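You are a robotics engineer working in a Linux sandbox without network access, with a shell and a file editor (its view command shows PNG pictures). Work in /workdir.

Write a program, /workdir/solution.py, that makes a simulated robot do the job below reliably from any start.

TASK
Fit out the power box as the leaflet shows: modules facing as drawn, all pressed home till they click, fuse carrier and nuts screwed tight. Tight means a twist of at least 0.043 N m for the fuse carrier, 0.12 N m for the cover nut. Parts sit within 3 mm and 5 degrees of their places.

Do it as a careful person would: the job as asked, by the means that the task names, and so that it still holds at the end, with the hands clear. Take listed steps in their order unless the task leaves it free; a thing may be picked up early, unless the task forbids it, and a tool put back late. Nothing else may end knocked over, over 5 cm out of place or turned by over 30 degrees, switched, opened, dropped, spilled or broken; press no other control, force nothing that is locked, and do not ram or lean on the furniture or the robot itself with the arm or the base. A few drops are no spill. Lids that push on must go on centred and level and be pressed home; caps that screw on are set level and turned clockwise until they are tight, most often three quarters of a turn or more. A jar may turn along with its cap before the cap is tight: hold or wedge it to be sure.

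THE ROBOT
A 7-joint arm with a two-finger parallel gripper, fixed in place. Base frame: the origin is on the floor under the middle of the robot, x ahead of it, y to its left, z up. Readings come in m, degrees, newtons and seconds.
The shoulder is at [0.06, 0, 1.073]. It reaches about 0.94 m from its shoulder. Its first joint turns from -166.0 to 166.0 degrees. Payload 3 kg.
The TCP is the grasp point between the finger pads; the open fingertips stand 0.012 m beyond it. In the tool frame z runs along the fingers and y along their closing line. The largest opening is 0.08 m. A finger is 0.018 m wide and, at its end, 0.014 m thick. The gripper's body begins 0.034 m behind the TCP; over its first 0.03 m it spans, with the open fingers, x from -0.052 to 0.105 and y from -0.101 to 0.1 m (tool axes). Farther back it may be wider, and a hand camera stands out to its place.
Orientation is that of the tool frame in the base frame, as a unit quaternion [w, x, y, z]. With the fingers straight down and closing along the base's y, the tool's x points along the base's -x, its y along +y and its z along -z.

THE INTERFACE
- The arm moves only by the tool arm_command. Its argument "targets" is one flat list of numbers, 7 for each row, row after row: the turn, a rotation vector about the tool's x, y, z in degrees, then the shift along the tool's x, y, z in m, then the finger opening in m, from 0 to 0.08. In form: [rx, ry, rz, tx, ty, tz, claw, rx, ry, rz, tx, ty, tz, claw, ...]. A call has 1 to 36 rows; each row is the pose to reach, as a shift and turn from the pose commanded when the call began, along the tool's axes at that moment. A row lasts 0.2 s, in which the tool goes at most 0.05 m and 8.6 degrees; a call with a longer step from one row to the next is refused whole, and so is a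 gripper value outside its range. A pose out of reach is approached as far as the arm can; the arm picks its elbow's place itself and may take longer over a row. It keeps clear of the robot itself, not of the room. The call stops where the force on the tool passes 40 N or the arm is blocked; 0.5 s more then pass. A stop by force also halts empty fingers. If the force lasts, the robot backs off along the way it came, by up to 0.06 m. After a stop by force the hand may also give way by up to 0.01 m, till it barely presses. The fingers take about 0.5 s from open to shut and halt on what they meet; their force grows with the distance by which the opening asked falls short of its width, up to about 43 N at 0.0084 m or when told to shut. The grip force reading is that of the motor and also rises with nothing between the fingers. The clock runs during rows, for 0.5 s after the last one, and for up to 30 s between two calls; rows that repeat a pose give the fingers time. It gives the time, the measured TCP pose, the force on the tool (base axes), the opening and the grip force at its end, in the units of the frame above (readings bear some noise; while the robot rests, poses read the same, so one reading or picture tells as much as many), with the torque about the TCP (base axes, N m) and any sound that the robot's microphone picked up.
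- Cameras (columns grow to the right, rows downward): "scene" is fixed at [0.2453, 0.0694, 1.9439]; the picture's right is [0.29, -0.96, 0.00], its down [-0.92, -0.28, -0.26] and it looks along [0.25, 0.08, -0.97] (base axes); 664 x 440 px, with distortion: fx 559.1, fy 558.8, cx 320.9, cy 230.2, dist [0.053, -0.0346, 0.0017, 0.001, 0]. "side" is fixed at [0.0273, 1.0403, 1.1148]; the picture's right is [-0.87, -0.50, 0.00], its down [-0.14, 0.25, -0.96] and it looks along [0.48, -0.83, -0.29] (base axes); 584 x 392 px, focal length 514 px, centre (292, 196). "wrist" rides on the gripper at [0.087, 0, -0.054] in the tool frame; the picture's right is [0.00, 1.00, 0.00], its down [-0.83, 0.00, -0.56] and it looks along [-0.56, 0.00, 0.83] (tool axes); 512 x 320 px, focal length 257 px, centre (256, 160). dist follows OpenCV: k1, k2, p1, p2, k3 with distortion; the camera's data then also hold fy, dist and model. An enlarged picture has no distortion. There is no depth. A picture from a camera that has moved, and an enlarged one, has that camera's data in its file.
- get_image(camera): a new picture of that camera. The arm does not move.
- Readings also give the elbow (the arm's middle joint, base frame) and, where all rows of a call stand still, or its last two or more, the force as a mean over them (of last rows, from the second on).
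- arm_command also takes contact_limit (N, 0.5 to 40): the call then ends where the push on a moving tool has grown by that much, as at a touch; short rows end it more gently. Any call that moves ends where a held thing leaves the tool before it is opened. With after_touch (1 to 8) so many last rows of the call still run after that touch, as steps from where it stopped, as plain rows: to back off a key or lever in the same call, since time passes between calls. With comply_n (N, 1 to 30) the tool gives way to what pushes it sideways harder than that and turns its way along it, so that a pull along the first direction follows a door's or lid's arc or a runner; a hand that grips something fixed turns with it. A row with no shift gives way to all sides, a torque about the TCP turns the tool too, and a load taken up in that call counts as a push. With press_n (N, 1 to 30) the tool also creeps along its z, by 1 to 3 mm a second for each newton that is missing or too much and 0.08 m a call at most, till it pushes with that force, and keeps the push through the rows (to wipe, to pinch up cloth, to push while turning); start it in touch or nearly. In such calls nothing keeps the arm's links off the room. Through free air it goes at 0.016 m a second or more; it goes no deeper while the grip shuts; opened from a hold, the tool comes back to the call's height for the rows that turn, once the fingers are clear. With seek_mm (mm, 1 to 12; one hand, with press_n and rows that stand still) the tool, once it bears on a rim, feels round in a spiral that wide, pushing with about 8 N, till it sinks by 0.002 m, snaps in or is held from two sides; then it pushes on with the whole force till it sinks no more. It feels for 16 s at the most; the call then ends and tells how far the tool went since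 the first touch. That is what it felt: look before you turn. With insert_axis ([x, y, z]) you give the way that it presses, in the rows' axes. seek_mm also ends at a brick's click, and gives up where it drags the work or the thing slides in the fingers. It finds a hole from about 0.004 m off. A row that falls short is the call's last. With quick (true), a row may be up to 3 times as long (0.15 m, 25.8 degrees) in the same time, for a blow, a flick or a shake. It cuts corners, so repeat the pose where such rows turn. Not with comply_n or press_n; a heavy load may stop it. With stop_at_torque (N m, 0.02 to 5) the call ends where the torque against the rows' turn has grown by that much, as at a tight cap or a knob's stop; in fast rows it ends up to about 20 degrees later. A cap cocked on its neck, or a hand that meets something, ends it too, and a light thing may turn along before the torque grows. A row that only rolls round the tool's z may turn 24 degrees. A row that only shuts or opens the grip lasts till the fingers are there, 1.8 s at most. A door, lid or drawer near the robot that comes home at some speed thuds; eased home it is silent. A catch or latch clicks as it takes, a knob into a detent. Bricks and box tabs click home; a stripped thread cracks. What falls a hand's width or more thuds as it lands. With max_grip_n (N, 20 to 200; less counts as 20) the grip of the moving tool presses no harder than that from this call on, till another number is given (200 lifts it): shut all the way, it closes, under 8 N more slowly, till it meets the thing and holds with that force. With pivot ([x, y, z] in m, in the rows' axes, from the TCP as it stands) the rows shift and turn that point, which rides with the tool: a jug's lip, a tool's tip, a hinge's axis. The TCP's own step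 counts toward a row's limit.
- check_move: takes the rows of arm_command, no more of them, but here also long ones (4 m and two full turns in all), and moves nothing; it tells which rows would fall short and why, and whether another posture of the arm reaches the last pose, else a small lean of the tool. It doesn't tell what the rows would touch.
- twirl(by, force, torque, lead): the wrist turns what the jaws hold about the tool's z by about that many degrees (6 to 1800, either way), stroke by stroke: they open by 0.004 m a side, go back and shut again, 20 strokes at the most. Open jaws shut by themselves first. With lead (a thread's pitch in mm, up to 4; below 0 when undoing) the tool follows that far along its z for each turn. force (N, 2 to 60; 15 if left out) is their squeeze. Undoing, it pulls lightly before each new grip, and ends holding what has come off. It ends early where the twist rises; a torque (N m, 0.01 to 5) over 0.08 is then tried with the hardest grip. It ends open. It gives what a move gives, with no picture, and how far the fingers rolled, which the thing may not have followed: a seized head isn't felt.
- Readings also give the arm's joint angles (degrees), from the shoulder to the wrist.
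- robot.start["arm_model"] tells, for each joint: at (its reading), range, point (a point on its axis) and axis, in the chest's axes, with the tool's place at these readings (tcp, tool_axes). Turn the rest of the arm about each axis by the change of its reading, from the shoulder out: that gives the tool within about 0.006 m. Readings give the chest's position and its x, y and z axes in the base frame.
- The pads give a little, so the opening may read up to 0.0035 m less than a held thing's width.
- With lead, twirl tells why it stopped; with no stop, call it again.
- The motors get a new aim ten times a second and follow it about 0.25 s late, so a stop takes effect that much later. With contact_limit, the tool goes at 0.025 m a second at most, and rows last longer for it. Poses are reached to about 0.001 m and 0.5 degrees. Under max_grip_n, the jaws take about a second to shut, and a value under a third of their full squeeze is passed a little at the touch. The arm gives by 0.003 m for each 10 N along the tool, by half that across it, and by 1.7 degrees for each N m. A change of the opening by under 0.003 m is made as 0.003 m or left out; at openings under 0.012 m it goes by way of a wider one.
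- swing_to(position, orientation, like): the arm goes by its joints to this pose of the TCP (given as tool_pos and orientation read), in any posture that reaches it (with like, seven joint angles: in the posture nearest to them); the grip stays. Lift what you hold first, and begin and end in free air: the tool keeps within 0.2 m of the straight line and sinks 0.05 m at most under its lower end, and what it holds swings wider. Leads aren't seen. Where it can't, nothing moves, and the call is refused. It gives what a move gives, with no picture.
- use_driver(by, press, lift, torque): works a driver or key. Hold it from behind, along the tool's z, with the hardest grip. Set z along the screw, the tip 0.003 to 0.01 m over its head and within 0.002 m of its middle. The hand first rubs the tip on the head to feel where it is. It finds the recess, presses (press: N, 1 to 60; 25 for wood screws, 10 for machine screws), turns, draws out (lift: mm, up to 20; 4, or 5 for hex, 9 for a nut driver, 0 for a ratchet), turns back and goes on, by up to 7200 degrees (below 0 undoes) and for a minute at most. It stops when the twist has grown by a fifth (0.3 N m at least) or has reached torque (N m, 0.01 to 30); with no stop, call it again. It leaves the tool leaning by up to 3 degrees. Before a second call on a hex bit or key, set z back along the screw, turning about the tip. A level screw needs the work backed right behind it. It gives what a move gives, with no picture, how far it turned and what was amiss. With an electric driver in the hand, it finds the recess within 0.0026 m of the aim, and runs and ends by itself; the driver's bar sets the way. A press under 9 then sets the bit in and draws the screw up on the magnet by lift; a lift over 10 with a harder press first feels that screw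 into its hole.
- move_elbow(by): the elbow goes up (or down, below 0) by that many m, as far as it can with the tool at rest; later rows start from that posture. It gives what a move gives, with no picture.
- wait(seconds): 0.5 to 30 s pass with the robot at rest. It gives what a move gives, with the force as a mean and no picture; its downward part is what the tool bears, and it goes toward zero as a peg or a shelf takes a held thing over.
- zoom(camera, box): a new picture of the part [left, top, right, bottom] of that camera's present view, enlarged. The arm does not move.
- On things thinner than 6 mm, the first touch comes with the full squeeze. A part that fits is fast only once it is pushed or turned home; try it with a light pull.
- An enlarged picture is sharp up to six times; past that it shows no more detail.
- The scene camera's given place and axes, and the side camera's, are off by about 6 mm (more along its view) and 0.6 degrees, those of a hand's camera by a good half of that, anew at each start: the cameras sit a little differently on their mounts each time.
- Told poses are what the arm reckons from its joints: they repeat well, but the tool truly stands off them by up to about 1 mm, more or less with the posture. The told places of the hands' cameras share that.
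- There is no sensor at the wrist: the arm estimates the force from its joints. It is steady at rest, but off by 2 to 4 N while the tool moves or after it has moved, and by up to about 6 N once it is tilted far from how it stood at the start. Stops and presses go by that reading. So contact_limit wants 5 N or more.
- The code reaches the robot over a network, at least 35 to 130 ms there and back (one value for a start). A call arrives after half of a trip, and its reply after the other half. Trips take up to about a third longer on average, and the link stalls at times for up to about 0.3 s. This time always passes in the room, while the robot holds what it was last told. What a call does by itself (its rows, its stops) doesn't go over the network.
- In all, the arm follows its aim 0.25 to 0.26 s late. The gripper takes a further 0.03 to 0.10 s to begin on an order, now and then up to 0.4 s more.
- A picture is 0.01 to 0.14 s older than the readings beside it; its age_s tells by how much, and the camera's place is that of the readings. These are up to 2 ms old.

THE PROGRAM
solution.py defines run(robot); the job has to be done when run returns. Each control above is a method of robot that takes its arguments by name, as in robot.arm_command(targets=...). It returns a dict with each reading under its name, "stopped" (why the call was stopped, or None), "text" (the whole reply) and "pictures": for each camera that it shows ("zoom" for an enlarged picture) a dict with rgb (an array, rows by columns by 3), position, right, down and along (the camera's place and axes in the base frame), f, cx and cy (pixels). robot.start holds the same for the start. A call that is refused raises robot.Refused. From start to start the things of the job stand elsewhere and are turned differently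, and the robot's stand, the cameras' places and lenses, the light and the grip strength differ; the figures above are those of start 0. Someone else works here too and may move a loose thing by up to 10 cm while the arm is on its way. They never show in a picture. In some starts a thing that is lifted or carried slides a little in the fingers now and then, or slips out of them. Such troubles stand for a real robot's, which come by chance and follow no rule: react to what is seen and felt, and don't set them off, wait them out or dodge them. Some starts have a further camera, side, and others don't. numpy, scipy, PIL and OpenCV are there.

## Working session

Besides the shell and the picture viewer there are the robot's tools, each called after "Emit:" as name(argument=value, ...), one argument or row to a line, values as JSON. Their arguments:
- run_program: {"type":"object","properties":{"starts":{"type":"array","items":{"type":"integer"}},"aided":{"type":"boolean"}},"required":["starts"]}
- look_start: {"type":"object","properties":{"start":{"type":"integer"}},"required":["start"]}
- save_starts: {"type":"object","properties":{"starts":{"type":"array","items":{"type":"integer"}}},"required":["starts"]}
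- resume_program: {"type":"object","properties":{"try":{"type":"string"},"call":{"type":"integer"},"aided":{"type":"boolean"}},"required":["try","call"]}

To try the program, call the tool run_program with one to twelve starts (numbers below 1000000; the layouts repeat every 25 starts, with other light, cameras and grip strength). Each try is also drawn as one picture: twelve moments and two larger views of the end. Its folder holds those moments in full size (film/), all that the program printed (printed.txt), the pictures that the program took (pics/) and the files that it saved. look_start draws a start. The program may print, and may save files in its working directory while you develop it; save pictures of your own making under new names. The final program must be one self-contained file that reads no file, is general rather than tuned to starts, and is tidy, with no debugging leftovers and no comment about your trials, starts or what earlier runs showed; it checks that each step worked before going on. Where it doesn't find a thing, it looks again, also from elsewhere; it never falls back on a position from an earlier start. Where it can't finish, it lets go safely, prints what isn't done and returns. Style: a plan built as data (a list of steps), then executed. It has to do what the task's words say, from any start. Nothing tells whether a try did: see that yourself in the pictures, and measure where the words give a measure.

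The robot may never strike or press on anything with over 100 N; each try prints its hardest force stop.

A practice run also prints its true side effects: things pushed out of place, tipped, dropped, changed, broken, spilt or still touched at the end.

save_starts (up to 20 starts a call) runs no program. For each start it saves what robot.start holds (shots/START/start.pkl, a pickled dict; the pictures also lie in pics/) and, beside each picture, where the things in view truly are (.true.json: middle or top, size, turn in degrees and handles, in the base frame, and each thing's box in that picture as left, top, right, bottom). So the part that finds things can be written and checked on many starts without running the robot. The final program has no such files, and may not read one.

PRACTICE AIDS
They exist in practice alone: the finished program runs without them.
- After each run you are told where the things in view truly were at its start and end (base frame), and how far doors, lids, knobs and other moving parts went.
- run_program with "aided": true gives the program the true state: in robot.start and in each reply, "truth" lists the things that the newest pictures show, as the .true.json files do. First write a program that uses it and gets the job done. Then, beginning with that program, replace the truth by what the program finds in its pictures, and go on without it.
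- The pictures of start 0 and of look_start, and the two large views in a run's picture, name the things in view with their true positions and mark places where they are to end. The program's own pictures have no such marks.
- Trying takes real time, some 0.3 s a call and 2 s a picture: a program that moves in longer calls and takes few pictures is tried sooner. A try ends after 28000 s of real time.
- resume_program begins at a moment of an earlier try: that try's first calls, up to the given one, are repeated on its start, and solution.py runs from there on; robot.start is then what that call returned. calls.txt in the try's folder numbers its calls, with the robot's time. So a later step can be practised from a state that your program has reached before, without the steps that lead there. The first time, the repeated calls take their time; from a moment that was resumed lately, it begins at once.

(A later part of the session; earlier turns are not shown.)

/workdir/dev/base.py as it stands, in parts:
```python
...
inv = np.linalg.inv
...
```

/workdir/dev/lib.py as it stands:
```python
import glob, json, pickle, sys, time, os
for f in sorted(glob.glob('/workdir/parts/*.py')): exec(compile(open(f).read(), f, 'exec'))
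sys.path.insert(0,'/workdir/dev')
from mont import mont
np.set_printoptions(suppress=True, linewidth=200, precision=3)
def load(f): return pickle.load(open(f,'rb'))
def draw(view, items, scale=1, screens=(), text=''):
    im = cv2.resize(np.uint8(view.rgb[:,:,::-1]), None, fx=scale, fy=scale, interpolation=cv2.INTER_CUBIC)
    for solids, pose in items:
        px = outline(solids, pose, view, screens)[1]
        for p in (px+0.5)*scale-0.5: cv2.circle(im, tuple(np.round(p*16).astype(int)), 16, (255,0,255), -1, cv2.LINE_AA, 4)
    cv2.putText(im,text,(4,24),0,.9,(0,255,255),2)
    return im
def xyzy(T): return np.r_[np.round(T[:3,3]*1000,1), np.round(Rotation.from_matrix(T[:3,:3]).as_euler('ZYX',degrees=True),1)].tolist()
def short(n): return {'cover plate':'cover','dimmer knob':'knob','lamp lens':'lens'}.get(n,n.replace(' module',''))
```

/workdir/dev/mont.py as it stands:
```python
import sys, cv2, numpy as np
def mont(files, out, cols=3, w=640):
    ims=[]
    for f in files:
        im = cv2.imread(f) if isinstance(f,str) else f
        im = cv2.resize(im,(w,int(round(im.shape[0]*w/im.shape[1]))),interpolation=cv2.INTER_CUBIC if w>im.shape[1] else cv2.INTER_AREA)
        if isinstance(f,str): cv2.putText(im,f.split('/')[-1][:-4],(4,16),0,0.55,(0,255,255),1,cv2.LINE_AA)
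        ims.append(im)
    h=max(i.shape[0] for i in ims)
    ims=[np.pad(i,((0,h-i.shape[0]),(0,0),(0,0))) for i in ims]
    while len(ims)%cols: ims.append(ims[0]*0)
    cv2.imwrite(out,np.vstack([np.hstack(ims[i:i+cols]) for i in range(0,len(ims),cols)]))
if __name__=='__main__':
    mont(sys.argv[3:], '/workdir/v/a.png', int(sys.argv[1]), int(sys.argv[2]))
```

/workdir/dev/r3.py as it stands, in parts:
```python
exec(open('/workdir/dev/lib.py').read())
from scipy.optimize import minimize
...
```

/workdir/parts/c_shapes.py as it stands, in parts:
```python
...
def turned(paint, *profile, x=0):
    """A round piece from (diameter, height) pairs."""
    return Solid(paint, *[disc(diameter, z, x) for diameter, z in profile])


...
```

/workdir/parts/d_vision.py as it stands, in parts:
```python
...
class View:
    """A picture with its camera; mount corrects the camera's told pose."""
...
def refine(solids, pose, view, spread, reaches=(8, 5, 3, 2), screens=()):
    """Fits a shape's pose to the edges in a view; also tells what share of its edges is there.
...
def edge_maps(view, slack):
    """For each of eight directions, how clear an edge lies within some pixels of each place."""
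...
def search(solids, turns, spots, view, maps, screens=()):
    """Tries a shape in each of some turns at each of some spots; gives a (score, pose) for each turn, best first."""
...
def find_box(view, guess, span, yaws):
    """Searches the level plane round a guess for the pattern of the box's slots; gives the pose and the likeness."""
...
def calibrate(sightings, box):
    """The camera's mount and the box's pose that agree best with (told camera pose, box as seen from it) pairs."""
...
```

```bash
cd /workdir; cat > dev/r4.py <<'EOF'
exec(open('/workdir/dev/lib.py').read())
L=load('runs/010_start0/log.pkl'); B=L['B']; mount=np.eye(4); sights=[]
for k in range(4):
    v=View(L[f'cal{k}'],mount); T,sc=find_box(v,B,.025,np.arange(-4,4.1,1)); T,q=refine(BOX,T,v,[.01]*3+[.05]*3,(5,4,3,2,2))
    sights.append((v.told,inv(v.pose)@T)); mount,B,err=calibrate(sights,B)
ims=[]
P={'knob':[turned("grey",(23.6,0),(23.6,8.6)),turned('grey',(22.6,8.6),(22.6,13),(20.5,14.8),(12,16))],
'lens':[turned("orange",(13.6,0),(13.6,9),(11,11.7),(5,13))],
'nut':[turned("brass",(17.6,0),(17.6,10)),turned("brass",(16.5,10),(16,12),(12,14.5),(6,15.5))]}
def grid(c,span,step):
    a=np.arange(-span,span+1e-9,step); return np.array([[x,y,0] for x in a for y in a])+c
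for nm,c in (('knob',[.441,-.129,.768]),('lens',[.423,-.171,.768]),('nut',[.371,-.295,.768])):
    vs=[View(load(f),mount) for f in sorted(glob.glob(f'runs/012_start0/{nm}?.pkl'))]
    v=vs[-1]; S=P[nm]; T=search(S,np.eye(4)[None],grid(c,.008,.0005),v,edge_maps(v,4))[0][1]; T,q=refine(S,T,v,[.002,.002,1e-5,1e-5,1e-5,1e-5]); print(nm,xyzy(T),q)
    for v in vs:
        T1,q=refine(S,T,v,[.001,.001,.001,1e-5,1e-5,1e-5]); print('  ',xyzy(T1)[:3],round(q,2)); ims.append(draw(v,[(S,T1)],1.3)[:,100:560])
mont(ims,'v/a.png',3,560)
EOF
python3 dev/r4.py
```

```text
knob [440.7, -129.7, 768.0, -0.0, 0.0, 0.0] 0.4690513610839844
   [440.9, -129.5, 768.3] 0.5
   [440.4, -129.5, 768.5] 0.38
   [440.6, -129.6, 769.0] 0.51
lens [422.6, -171.1, 768.0, 0.0, 0.0, 0.0] 0.7425829172134399
   [423.1, -170.5, 768.3] 0.71
   [422.4, -171.2, 768.1] 0.61
   [422.6, -171.1, 768.1] 0.74
nut [369.8, -295.4, 768.0, -0.0, -0.0, 0.0] 0.5003836154937744
   [370.2, -294.9, 768.9] 0.48
   [369.7, -295.0, 769.1] 0.52
   [369.7, -295.4, 768.0] 0.5
```

View /workdir/v/a.png

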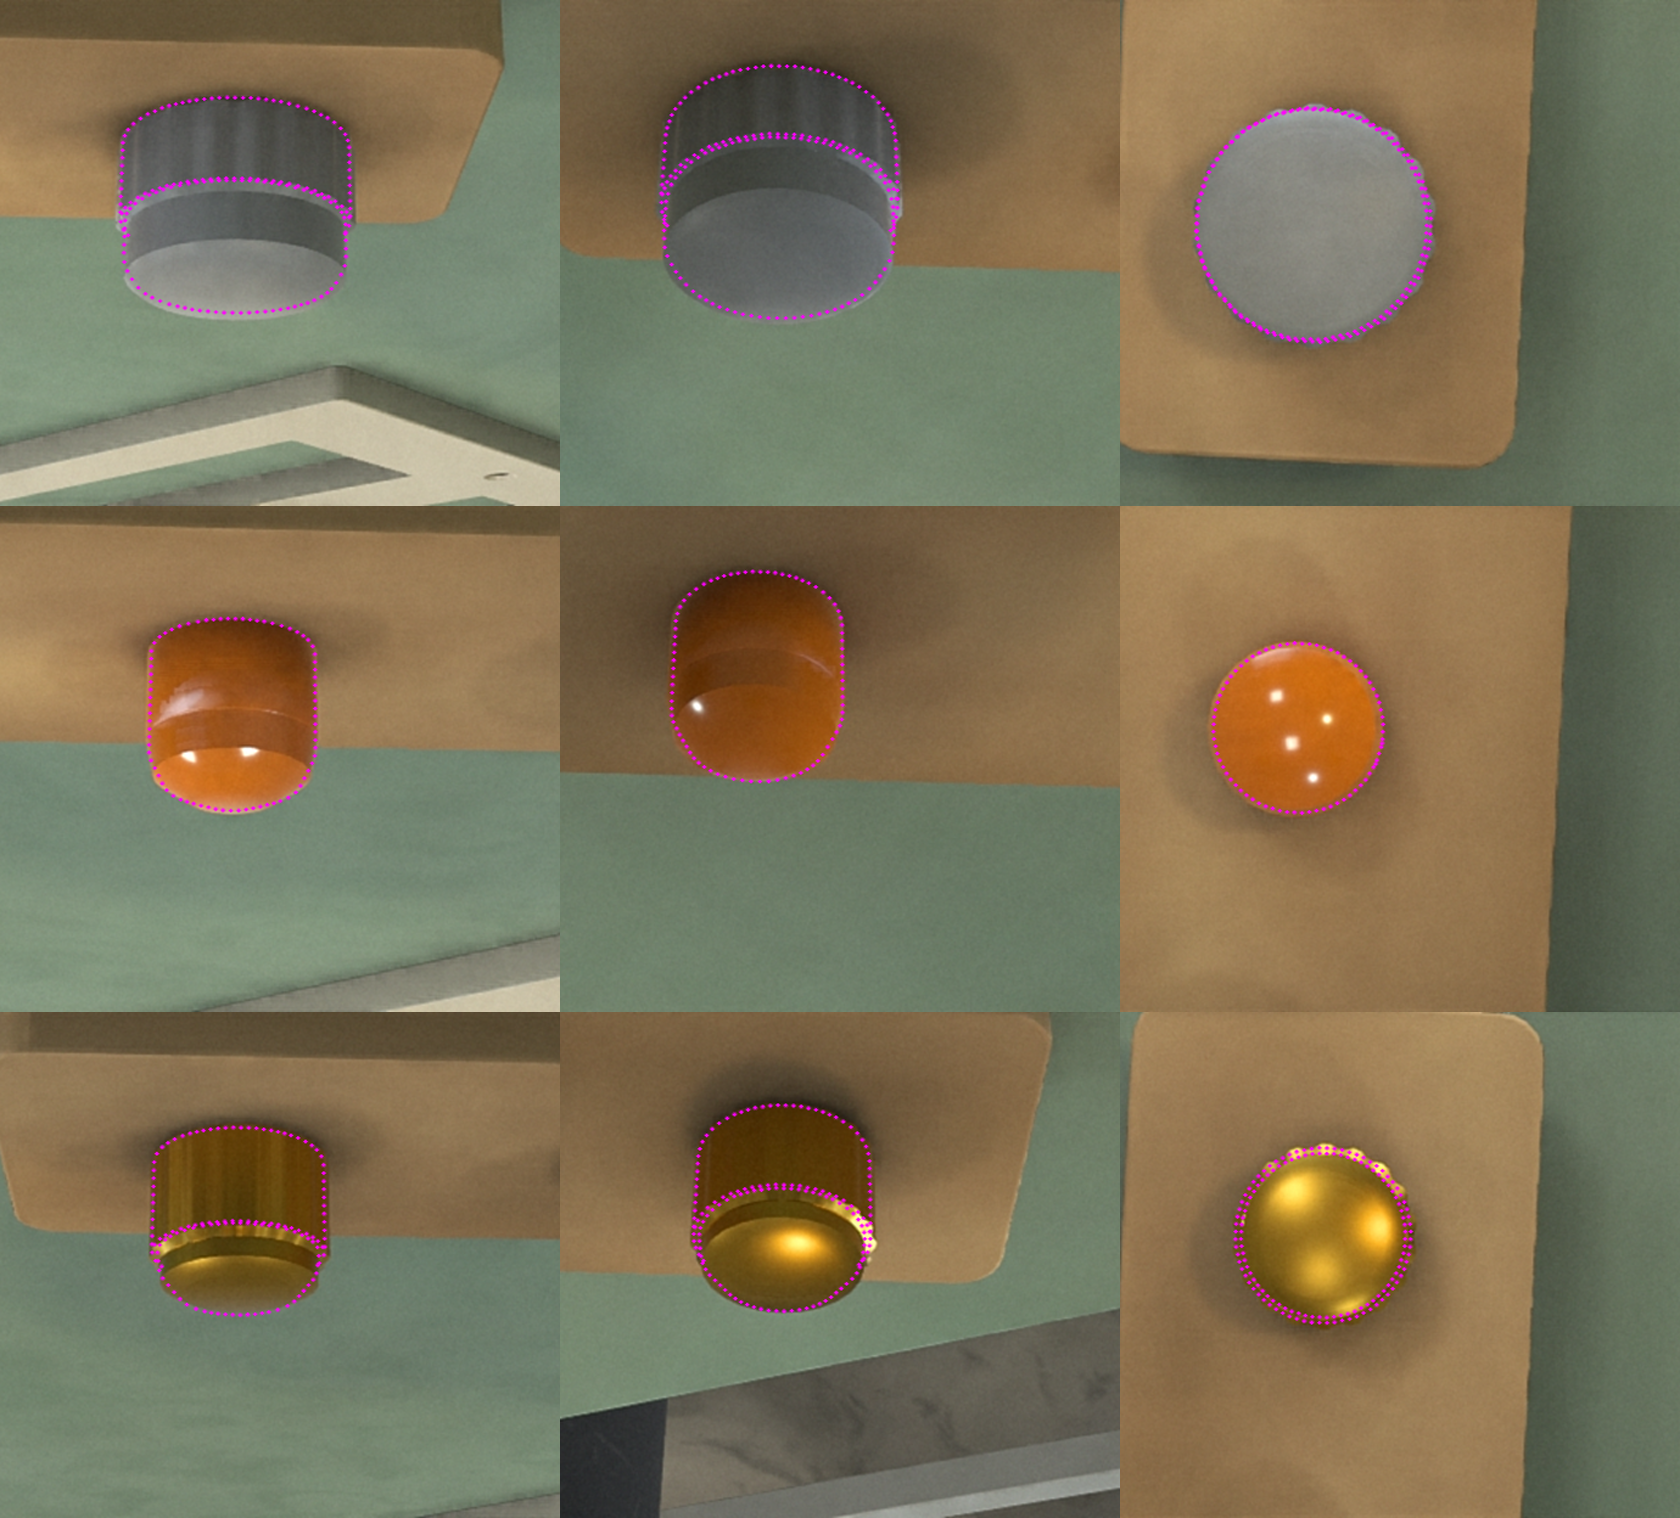

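```bash
cd /workdir && ls -la . parts dev && cat parts/a_geometry.py parts/b_arm.py
```

```text
.:
total 44
drwxr-xr-x  9 agent agent 4096 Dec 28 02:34 .
drwxr-xr-x 22 root  root  4096 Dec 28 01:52 ..
drwxr-xr-x  2 agent agent 4096 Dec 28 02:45 dev
drwxr-xr-x  2 agent agent 4096 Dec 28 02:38 parts
drwxr-xr-x  2 agent agent 4096 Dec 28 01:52 pics
drwxr-xr-x 24 agent agent 4096 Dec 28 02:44 runs
drwxr-xr-x 42 agent agent 4096 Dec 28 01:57 shots
-rw-r--r--  1 agent agent 7577 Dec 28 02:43 solution.py
drwxr-xr-x  3 agent agent 4096 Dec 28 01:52 start0
drwxr-xr-x  2 agent agent 4096 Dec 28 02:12 v

dev:
total 164
drwxr-xr-x 2 agent agent  4096 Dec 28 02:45 .
drwxr-xr-x 9 agent agent  4096 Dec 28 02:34 ..
-rw-r--r-- 1 agent agent  7237 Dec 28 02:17 base.py
-rw-r--r-- 1 agent agent  4172 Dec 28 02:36 boxes.pkl
-rw-r--r-- 1 agent agent   440 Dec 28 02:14 cal0.pkl
-rw-r--r-- 1 agent agent  3425 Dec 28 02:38 collect.py
-rw-r--r-- 1 agent agent  1617 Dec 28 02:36 g1.py
-rw-r--r-- 1 agent agent   665 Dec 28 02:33 h1.py
-rw-r--r-- 1 agent agent  1290 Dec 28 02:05 kin_test.py
-rw-r--r-- 1 agent agent   981 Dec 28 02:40 lib.py
-rw-r--r-- 1 agent agent   534 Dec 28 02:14 m1.py
-rw-r--r-- 1 agent agent  2496 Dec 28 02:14 m2.py
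-rw-r--r-- 1 agent agent  1343 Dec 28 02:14 m3.py
-rw-r--r-- 1 agent agent  2244 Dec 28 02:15 m4.py
-rw-r--r-- 1 agent agent  2767 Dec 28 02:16 m5.py
-rw-r--r-- 1 agent agent  2634 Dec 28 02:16 m6.py
-rw-r--r-- 1 agent agent   760 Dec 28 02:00 mont.py
-rw-r--r-- 1 agent agent  1628 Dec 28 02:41 r1.py
-rw-r--r-- 1 agent agent  1208 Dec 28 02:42 r2.py
-rw-r--r-- 1 agent agent  1489 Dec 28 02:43 r3.py
-rw-r--r-- 1 agent agent  1245 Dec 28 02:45 r4.py
-rw-r--r-- 1 agent agent  2594 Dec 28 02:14 tools.py
-rw-r--r-- 1 agent agent 60185 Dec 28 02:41 truthfits.pkl
-rw-r--r-- 1 agent agent  6785 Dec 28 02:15 vis.py

parts:
total 36
drwxr-xr-x 2 agent agent 4096 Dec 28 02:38 .
drwxr-xr-x 9 agent agent 4096 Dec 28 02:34 ..
-rw-r--r-- 1 agent agent 2866 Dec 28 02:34 a_geometry.py
-rw-r--r-- 1 agent agent 2899 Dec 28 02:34 b_arm.py
-rw-r--r-- 1 agent agent 5139 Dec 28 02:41 c_shapes.py
-rw-r--r-- 1 agent agent 8723 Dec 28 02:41 d_vision.py
"""Fits out the power box: finds the parts with the wrist camera, stands them up and mounts them in the leaflet's order.

Poses are 4 x 4 matrices in the base frame. Lengths are in m, those of shapes in mm, angles in degrees.
"""
from dataclasses import dataclass, field

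import cv2
import numpy as np
from numpy.linalg import inv, norm
from scipy.optimize import least_squares
from scipy.spatial.transform import Rotation


class Trouble(Exception):
    """A try at a step went wrong; the step may be tried again."""


# ---------------------------------------------------------------- geometry

def turn(axis, degrees):
    angle = np.radians(np.asarray(degrees, float))
    i, j = (axis + 1) % 3, (axis + 2) % 3
    pose = np.zeros(angle.shape + (4, 4)) + np.eye(4)
    pose[..., i, i] = pose[..., j, j] = np.cos(angle)
    pose[..., j, i], pose[..., i, j] = np.sin(angle), -np.sin(angle)
    return pose


def Rx(degrees):
    return turn(0, degrees)


def Ry(degrees):
    return turn(1, degrees)


def Rz(degrees):
    return turn(2, degrees)


def shift(*xyz):
    vector = np.stack(np.broadcast_arrays(*xyz), -1) if len(xyz) == 3 else np.asarray(xyz[0], float)
    pose = np.zeros(vector.shape[:-1] + (4, 4)) + np.eye(4)
    pose[..., :3, 3] = vector
    return pose


def up(height):
    return shift(0, 0, height)


def apply(pose, points):
    return np.asarray(points) @ pose[:3, :3].T + pose[:3, 3]


def unit(vectors):
    return vectors / (norm(vectors, axis=-1, keepdims=True) + 1e-12)


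def motion(six):
    """The pose for a shift and a rotation vector (radians)."""
    pose = shift(six[:3])
    pose[:3, :3] = Rotation.from_rotvec(six[3:]).as_matrix()
    return pose


def change(start, end):
    """The shift and rotation vector that lead from one pose to another, in the axes of the first."""
    step = inv(start) @ end
    return np.r_[step[:3, 3], Rotation.from_matrix(step[:3, :3]).as_rotvec()]


def heading(vector):
    return np.degrees(np.arctan2(vector[..., 1], vector[..., 0]))


def block(low, high):
    """A box between two corners (mm), as a matrix that maps the cube from -1 to 1 onto it."""
    low, high = np.array(low) / 1000, np.array(high) / 1000
    return shift((low + high) / 2) @ np.diag([*abs(high - low) / 2, 1])


def gaps(first, second):
    """How far each of some blocks is at least from each of some others (below 0 where they overlap)."""
    a, b = np.broadcast_arrays(first[:, None], second[None])
    edges = np.concatenate([a[..., :3, :3], b[..., :3, :3]], -1).swapaxes(-1, -2)
    faces = unit(edges)
    crossed = np.cross(faces[..., :3, None, :], faces[..., None, 3:, :]).reshape(*a.shape[:2], 9, 3)
    axes = np.concatenate([faces, unit(crossed + 1e-9)], -2)
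    apart = abs(axes @ (a - b)[..., :3, 3:])[..., 0]
    return (apart - abs(axes @ edges.swapaxes(-1, -2)).sum(-1)).max(-1)


DOWN = Ry(180)


# ---------------------------------------------------------------- the arm

SHOULDER = np.array([0.06, 0.0, 1.073])
LINKS = [shift(a, 0, 0) @ Rx(twist) @ shift(0, 0, d) for a, d, twist in
         [(0, 0, 0), (0, 0, -90), (0, .316, 90), (.0825, 0, 90), (-.0825, .384, -90), (0, 0, 90), (.088, 0, 90)]]
FLANGE = shift(0, 0, .207) @ Rz(135)
SIGN, ZERO = np.array([1, 1, 1, -1, 1, -1, 1]), np.array([0, 0, 0, 0, 0, 180, 45])
LIMITS = np.array([[-164, 164], [-99, 99], [-164, 164], [6, 174], [-164, 164], [-33, 179], [-209, 119]])
CAMERA = shift(.087, 0, -.054) @ Ry(-34.2) @ Rz(90)


def link_frames(joints):
    """The poses of the seven links and of the tool."""
    frames, pose = [], shift(SHOULDER)
    for link, spin in zip(LINKS, Rz(joints * SIGN + ZERO)):
        pose = pose @ link @ spin
        frames.append(pose)
    return np.array(frames + [pose @ FLANGE])


def postures(pose):
    """Joint angles that give this tool pose, one set for each usable angle of the last joint."""
    q7 = np.arange(-160, 161, 1.5)
    wrist = pose @ inv(FLANGE) @ Rz(-q7) @ inv(LINKS[6])
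    reach = np.einsum("nij,ni->nj", wrist[:, :3, :3], wrist[:, :3, 3] - SHOULDER)
    upper, fore = np.hypot(.316, .0825), np.hypot(.384, .0825)
    bend = ((reach ** 2).sum(1) - upper ** 2 - fore ** 2) / (2 * upper * fore)
    q4 = -np.arctan2(.0825, .316) - np.arctan2(.0825, .384) - np.arccos(np.clip(bend, -1, 1))
    across = .0825 * np.cos(q4) + .316 * np.sin(q4) - .0825
    along = .316 * np.cos(q4) - .0825 * np.sin(q4) + .384
    i = np.tile(np.flatnonzero((abs(bend) < 1) & (abs(reach[:, 2]) < abs(across))), 2)
    q5 = np.arcsin(reach[i, 2] / across[i])
    q5[len(i) // 2:] = np.pi - q5[len(i) // 2:]
    q6 = np.arctan2(along[i], across[i] * np.cos(q5)) - np.arctan2(reach[i, 1], reach[i, 0])
    q4, q5, q6 = np.degrees([q4[i], q5, q6])
    arm = wrist[i] @ Rz(-q6) @ Rx(-90) @ Rz(-q5) @ Rx(90) @ Rz(-q4) @ Rx(-90)
    q1, q2, q3 = heading(arm[:, :, 2]), np.degrees(np.arccos(np.clip(arm[:, 2, 2], -1, 1))), heading(arm[:, 2, :2] * [-1, 1])
    angles = np.vstack([np.c_[q1, q2, q3, q4, q5, q6, q7[i]], np.c_[q1 + 180, -q2, q3 + 180, q4, q5, q6, q7[i]]])
    middle = LIMITS.mean(1)
    joints = ((angles - ZERO) * SIGN - middle + 180) % 360 - 180 + middle
    return joints[((joints > LIMITS[:, 0] + 4) & (joints < LIMITS[:, 1] - 4)).all(1)]


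def strain(joints):
    """How awkward a posture is: joints near their limits, the elbow or the wrist turned aside."""
    share = (joints - LIMITS.mean(1)) / (np.ptp(LIMITS, axis=1) / 2)
    return (share ** 8).sum(-1) + 2 * share[..., 2] ** 2 + share[..., 4] ** 2


def posture(pose, like=None):
    """The easiest posture for a tool pose, or the one nearest to another; None if it is out of reach."""
    options = postures(pose)
    if len(options):
        return options[np.argmin(strain(options) if like is None else norm(options - like, axis=1))]
```

```bash
cd /workdir && cat parts/c_shapes.py parts/d_vision.py
```

```text
# ---------------------------------------------------------------- shapes

def rect(width, length, z, x=0, y=0):
    return np.array([[x + a * width / 2, y + b * length / 2, z] for a, b in ((-1, -1), (1, -1), (1, 1), (-1, 1))])


def disc(diameter, z, x=0, y=0, corners=24):
    angle = np.arange(corners) * 2 * np.pi / corners
    return np.c_[x + diameter / 2 * np.cos(angle), y + diameter / 2 * np.sin(angle), np.full(corners, z)]


class Solid:
    """A convex piece lofted through rings (bottom first); a single ring is a flat marking."""

    def __init__(self, paint, *rings, rounding=0.0):
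        rings = np.array(rings, float) / 1000
        ahead = np.roll(rings, -1, 1)
        self.paint, self.rounding, self.flat = paint, rounding / 1000, len(rings) == 1
        self.points = rings.reshape(-1, 3)
        ends = rings[[0, -1]]
        bottom, top = unit(np.cross(ends[:, 1] - ends[:, 0], ends[:, 2] - ends[:, 1]))
        sides = unit(np.cross(ahead[:-1] - rings[:-1], rings[1:] - rings[:-1]))
        row = np.ones((1,) + rings.shape[1:])
        bands = np.concatenate([row * (bottom if self.flat else -bottom), sides, row * top])
        around = np.stack([rings, ahead, bands[:-1], bands[1:]], 2)
        upward = np.stack([rings[:-1], rings[1:], sides, np.roll(sides, 1, 1)], 2)
        self.edges = np.concatenate([around, upward]).reshape(-1, 4, 3)     # two ends and two face normals each
        walls = unit(np.cross(ahead - rings, top)) if self.flat else sides
        self.normals = np.vstack([top, -bottom, walls.reshape(-1, 3)])
        self.offsets = (self.normals @ self.points.T).max(1) + self.rounding + 1e-5

    def distance(self, eye, rays, shrink=0.0):
        """After how many of their lengths some rays from the eye meet the piece (infinite where they miss it)."""
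        rate = rays @ self.normals.T
        share = (self.offsets - shrink - self.normals @ eye) / np.where(abs(rate) < 1e-12, 1e-12, rate)
        enter, leave = np.where(rate < 0, share, 0).max(1), np.where(rate >= 0, share, np.inf).min(1)
        return np.where(enter < leave, enter, np.inf)

    def hides(self, eye, points):
        return self.distance(eye, points - eye, 0.0004) < 1


def slab(paint, width, length, low, high, rounding=0.0):
    size = width - 2 * rounding, length - 2 * rounding
    return Solid(paint, rect(*size, low + rounding), rect(*size, high - rounding), rounding=rounding)


def turned(paint, *profile, x=0):
    """A round piece from (diameter, height) pairs."""
    return Solid(paint, *[disc(diameter, z, x) for diameter, z in profile])


def module(width, paint, *details):
    body = Solid("body", rect(width - 8.7, 32.3, -20), rect(width - 5.1, 35.9, -16), rect(width - 5.1, 35.9, 0))
    return [body, slab(paint, width, 45, 0, 12, rounding=1), *details]


def rocker(paint, mark):
    def sloping(ring):
        return ring + np.outer(ring[:, 1], [0, 0, 0.083])
    return [Solid(paint, rect(16.6, 35.1, 11), sloping(rect(16.6, 35.1, 13.45)), rounding=0.6),
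            Solid(mark, sloping(rect(8, 3.2, 14.2, y=-13.5)))]


FACE = 12.3
SHAPES = {
    "socket": module(45, "white", *[Solid("black", disc(d, FACE, x, y)) for d, x, y in ((8.6, 0, 11), (6.3, 9.5, -9), (6.3, -9.5, -9))]),
    "dimmer": module(45, "white", *[Solid("black", disc(1.9, FACE, *Rz(a)[:2, 0] * 18, 8)) for a in range(-30, 211, 40)],
                     turned("metal", (6, 12), (6, 19.6), (4.4, 21))),
    "switch": module(22, "white", *rocker("white", "red")),
    "main switch": module(22, "red", *rocker("red", "white")),
    "fuse": module(22, "black", Solid("black", disc(9, 12.1))),
    "blank": module(22, "grey"),
    "lamp": module(22, "green", turned("white", (6, 12), (6, 16.6), (4.4, 18))),
    "charger": module(22, "blue", *[Solid(paint, rect(w, h, z, y=y)) for y in (8.5, -8.5)
                                    for paint, w, h, z in (("black", 13, 6, FACE), ("white", 10.3, 2.3, FACE + .1))]),
    "data": module(22, "yellow", Solid("black", rect(12.9, 9.8, FACE, y=2.3)), Solid("black", rect(6, 4.4, FACE, y=-5))),
    "carrier": [turned("black", (14.8, 0), (16, 0.6), (16, 15.4), (14.8, 16)), turned("white", (4.2, -22), (6, -20.5), (6, 0))],
    "lens": [turned("orange", (13.6, 0), (13.6, 9), (11, 11.7), (5, 13))],
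    "knob": [turned("grey", (24, 0), (24, 8.4)), turned("grey", (22.6, 8.4), (22.6, 15), (20, 16))],
    "nut": [turned("brass", (18, 0), (18, 10)), turned("brass", (16.5, 10), (16, 12), (12, 14.5), (6, 15.5))],
    "cover": [slab("cream", 244, 164, 0, 8), *[Solid("gap", rect(185.2, 46.8, 8.05, y=y)) for y in (39, -39)],
              *[Solid("black", disc(5.5, 8.05, x)) for x in (108, -108)], slab("cream", 98, 12, 8, 26)],
    "rack": [slab("wood", 230, 44, -28, 0, rounding=1), Solid("black", disc(7.5, 0.05))],
}

BACK_ROW = [shift(x, .039, 0) for x in (-.069, -.0345, 0, .0345, .069)]
FRONT_ROW = [shift((i - 3.5) * .023, -.039, 0) for i in range(8)]
SLOTS = [Solid("black", rect(width, 36.2, 0, *place[:2, 3] * 1000))
         for place, width in zip(BACK_ROW + FRONT_ROW, [40.2, 17.2] * 2 + [40.2] + [17.2] * 8)]
BOX = [Solid("metal", rect(243.3, 163.2, 0)), *SLOTS]


# ---------------------------------------------------------------- seeing

class View:
    """A picture with its camera; mount corrects the camera's told pose."""

    def __init__(self, picture, mount=np.eye(4)):
        self.rgb = picture["rgb"].astype(np.float32)
        self.focal, self.centre = picture["f"], np.array([picture["cx"], picture["cy"]]) - 0.5
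        self.told = shift(picture["position"])
        self.told[:3, :3] = Rotation.from_matrix(np.c_[picture["right"], picture["down"], picture["along"]]).as_matrix()
        self.pose = self.told @ mount
        self.eye = self.pose[:3, 3]
        self.image = cv2.GaussianBlur(np.sqrt(self.rgb + 8), (0, 0), 0.8)

    def project(self, points):
        local = (points - self.eye) @ self.pose[:3, :3]
        return local[..., :2] / np.maximum(local[..., 2:], 1e-3) * self.focal + self.centre

    def rays(self, pixels):
        slope = (pixels - self.centre) / self.focal
        return np.concatenate([slope, np.ones_like(slope[..., :1])], -1) @ self.pose[:3, :3].T

    def inside(self, pixels, border=1):
        return ((pixels > border) & (pixels < np.array(self.rgb.shape[1::-1]) - 1 - border)).all(-1)


def sample(image, pixels):
    return cv2.remap(image, np.asarray(pixels, np.float32), None, cv2.INTER_LINEAR, borderMode=cv2.BORDER_REPLICATE)


def outline(solids, pose, view, screens=()):
    """Points on a shape's visible edges, their pixels and the edges' normals in the picture.

    screens are (solid, pose) pairs that may stand in the way.
    """
    eye = apply(inv(pose), view.eye)
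    points, along, owner = [], [], []
    for index, solid in enumerate(solids):
        a, b, left, right = solid.edges.transpose(1, 0, 2)
        ray = unit(eye - a)
        facing_left, facing_right = (left * ray).sum(1), (right * ray).sum(1)
        rim = (facing_left > 0) != (facing_right > 0)
        sharp = solid.flat | ((left * right).sum(1) < 0.6) & (solid.rounding == 0)
        drawn = rim | sharp & (np.minimum(facing_left, facing_right) > 0.1)
        bulge = unit(left * abs(facing_right)[:, None] + right * abs(facing_left)[:, None]) * solid.rounding
        length = norm(view.project(apply(pose, a)) - view.project(apply(pose, b)), axis=1)
        count = np.where(drawn, np.clip(np.round(length / 5), 1, 80), 0).astype(int)
        i = np.repeat(np.arange(len(a)), count)
        share = (np.arange(len(i)) - np.repeat(np.cumsum(count) - count, count) + 0.5) / count[i]
        points.append(a[i] + share[:, None] * (b - a)[i] + bulge[i])
        along.append(unit(b - a)[i])
        owner.append(np.full(len(i), index))
    points, along, owner = np.vstack(points), np.vstack(along), np.concatenate(owner)
    pixels = view.project(apply(pose, points))
    seen = view.inside(pixels, 3)
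    for index, solid in enumerate(solids):
        if not solid.flat:
            seen &= ~solid.hides(eye, points) | (owner == index)
    for solid, where in screens:
        seen &= ~solid.hides(apply(inv(where), view.eye), apply(inv(where) @ pose, points))
    tangent = unit(view.project(apply(pose, points + 1e-4 * along)) - pixels)
    return points[seen], pixels[seen], (tangent[:, ::-1] * [1, -1])[seen]


def find_edges(view, pixels, normals, reach):
    """The nearest clear colour step along each normal: its offset in pixels and how clear it is (0 to 1)."""
    steps = np.arange(-int(reach) - 2, int(reach) + 3)
    line = pixels[:, None] + normals[:, None] * steps[:, None]
    aside = (normals[:, ::-1] * [1.5, -1.5])[:, None]
    profile = sum(sample(view.image, line + k * aside) for k in (-1, 0, 1)) / 3
    slope = norm(profile[:, 2:] - profile[:, :-2], axis=2)
    before, peak, after = slope[:, :-2], slope[:, 1:-1], slope[:, 2:]
    clear = peak ** 2 / (peak ** 2 + 0.6 ** 2) * ((peak >= before) & (peak > after))
    best = (clear * np.sqrt(peak) * np.exp(-0.7 * (steps[2:-2] / reach) ** 2)).argmax(1)
    before, peak, after, clear = (v[np.arange(len(best)), best] for v in (before, peak, after, clear))
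    return steps[2:-2][best] + np.clip(0.5 * (after - before) / np.maximum(2 * peak - before - after, 1e-6), -0.5, 0.5), clear


def refine(solids, pose, view, spread, reaches=(8, 5, 3, 2), screens=()):
    """Fits a shape's pose to the edges in a view; also tells what share of its edges is there.

    spread says how far it may be off along and about the base's axes (m, radians).
    """
    origin, weights, total = shift(pose[:3, 3]), np.asarray(spread, float) ** -2, np.zeros(6)
    local = inv(origin) @ pose
    for reach in reaches:
        points, pixels, normals = outline(solids, pose, view, screens)
        if len(points) < 12:
            return pose, 0.0
        offset, clear = find_edges(view, pixels, normals, reach)
        moved = [view.project(apply(origin @ motion(total + d) @ local, points)) for d in np.eye(6) * 1e-5]
        slopes = ((moved - pixels) * normals).sum(2) / 1e-5
        step = np.zeros(6)
        for share in (1, 0.6, 0.35, 0.25):
            trust = slopes * clear / (1 + ((offset - step @ slopes) / max(share * reach, 0.6)) ** 2) ** 2 / 4
            step = np.linalg.solve(trust @ slopes.T + np.diag(weights), trust @ offset - total * weights)
        total += step
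        pose = origin @ motion(total) @ local
    return pose, float(np.mean(clear * (abs(offset - step @ slopes) < 1.5)))


def edge_maps(view, slack):
    """For each of eight directions, how clear an edge lies within some pixels of each place."""
    dy, dx = np.gradient(view.image, axis=(0, 1))
    xx, xy, yy = (dx * dx).sum(2), (dx * dy).sum(2), (dy * dy).sum(2)
    size = 2 * int(np.ceil(slack)) + 1
    maps = []
    for angle in np.arange(8) * np.pi / 4:
        power = np.maximum((xx - yy) * np.cos(angle) + 2 * xy * np.sin(angle) - 0.3 * (xx + yy), 0)
        near = cv2.dilate(np.float32(power / (power + 0.06)), cv2.getStructuringElement(cv2.MORPH_ELLIPSE, (size, size)))
        maps.append(np.pad(cv2.blur(near, (size, size))[1:-1, 1:-1], 1, constant_values=0.35))
    return np.array(maps)


def search(solids, turns, spots, view, maps, screens=()):
    """Tries a shape in each of some turns at each of some spots; gives a (score, pose) for each turn, best first."""
    middle, corner = spots.mean(0), np.array(maps.shape[:0:-1])[:, None, None] - 1
    local = np.float32((spots - middle) @ view.pose[:3, :3]).T[:, :, None]
    hits = []
    for pose in shift(middle) @ turns:
        points, _, normals = outline(solids, pose, view, screens)
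        skip = len(points) // 60 + 1
        seen = local + np.float32(apply(inv(view.pose) @ pose, points[::skip])).T[:, None]
        column, row = np.clip(np.int32(seen[:2] / seen[2] * view.focal + view.centre[:, None, None] + 0.5), 0, corner)
        scores = (maps[np.int32(np.round(heading(normals[::skip]) / 22.5)) % 8, row, column] - 0.4).sum(1) * skip
        hits.append((scores.max(), shift(spots[scores.argmax()] - middle) @ pose))
    return sorted(hits, key=lambda hit: -hit[0])


def paints(solids, pose, view, pixels):
    """Which of a shape's pieces shows at each pixel (-1 for none)."""
    eye, rays = apply(inv(pose), view.eye), view.rays(pixels) @ pose[:3, :3]
    return np.argmin([np.full(len(rays), 1e3)] + [solid.distance(eye, rays) for solid in solids], 0) - 1


def find_box(view, guess, span, yaws):
    """Searches the level plane round a guess for the pattern of the box's slots; gives the pose and the likeness."""
    cell = 0.003 if span > 0.1 else 0.001
    half = np.round(np.array([.118, .078]) / cell).astype(int)
    pattern = np.ones(2 * half[::-1] + 1, np.float32)
    for slot in SLOTS:
        cv2.fillConvexPoly(pattern, np.int32((slot.points[:, :2] / cell + half) * 16), 0, shift=4)
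    nx, ny = half + int(span / cell)
    y, x = np.mgrid[-ny:ny + 1, -nx:nx + 1] * cell
    grey, found = view.image.mean(2), []
    for frame in guess @ Rz(yaws):
        flat = sample(grey, view.project(apply(frame, np.dstack([x, y, 0 * x]))))
        _, likeness, _, corner = cv2.minMaxLoc(cv2.matchTemplate(flat, pattern, cv2.TM_CCOEFF_NORMED))
        found.append((frame @ shift(*(corner + half - [nx, ny]) * cell, 0), likeness))
    return max(found, key=lambda hit: hit[1])


def calibrate(sightings, box):
    """The camera's mount and the box's pose that agree best with (told camera pose, box as seen from it) pairs."""
    def misfit(x):
        rows = [change(box @ motion(x[6:]), told @ motion(x[:6]) @ seen) * [1, 1, 1, .25, .25, .25] for told, seen in sightings]
        return np.r_[np.ravel(rows), x[:6] * 0.03, x[9:11] * 0.3] * 1000
    fit = least_squares(misfit, np.zeros(12), loss="soft_l1", f_scale=0.5)
    return motion(fit.x[:6]), box @ motion(fit.x[6:]), abs(fit.fun).max() / 1000
```

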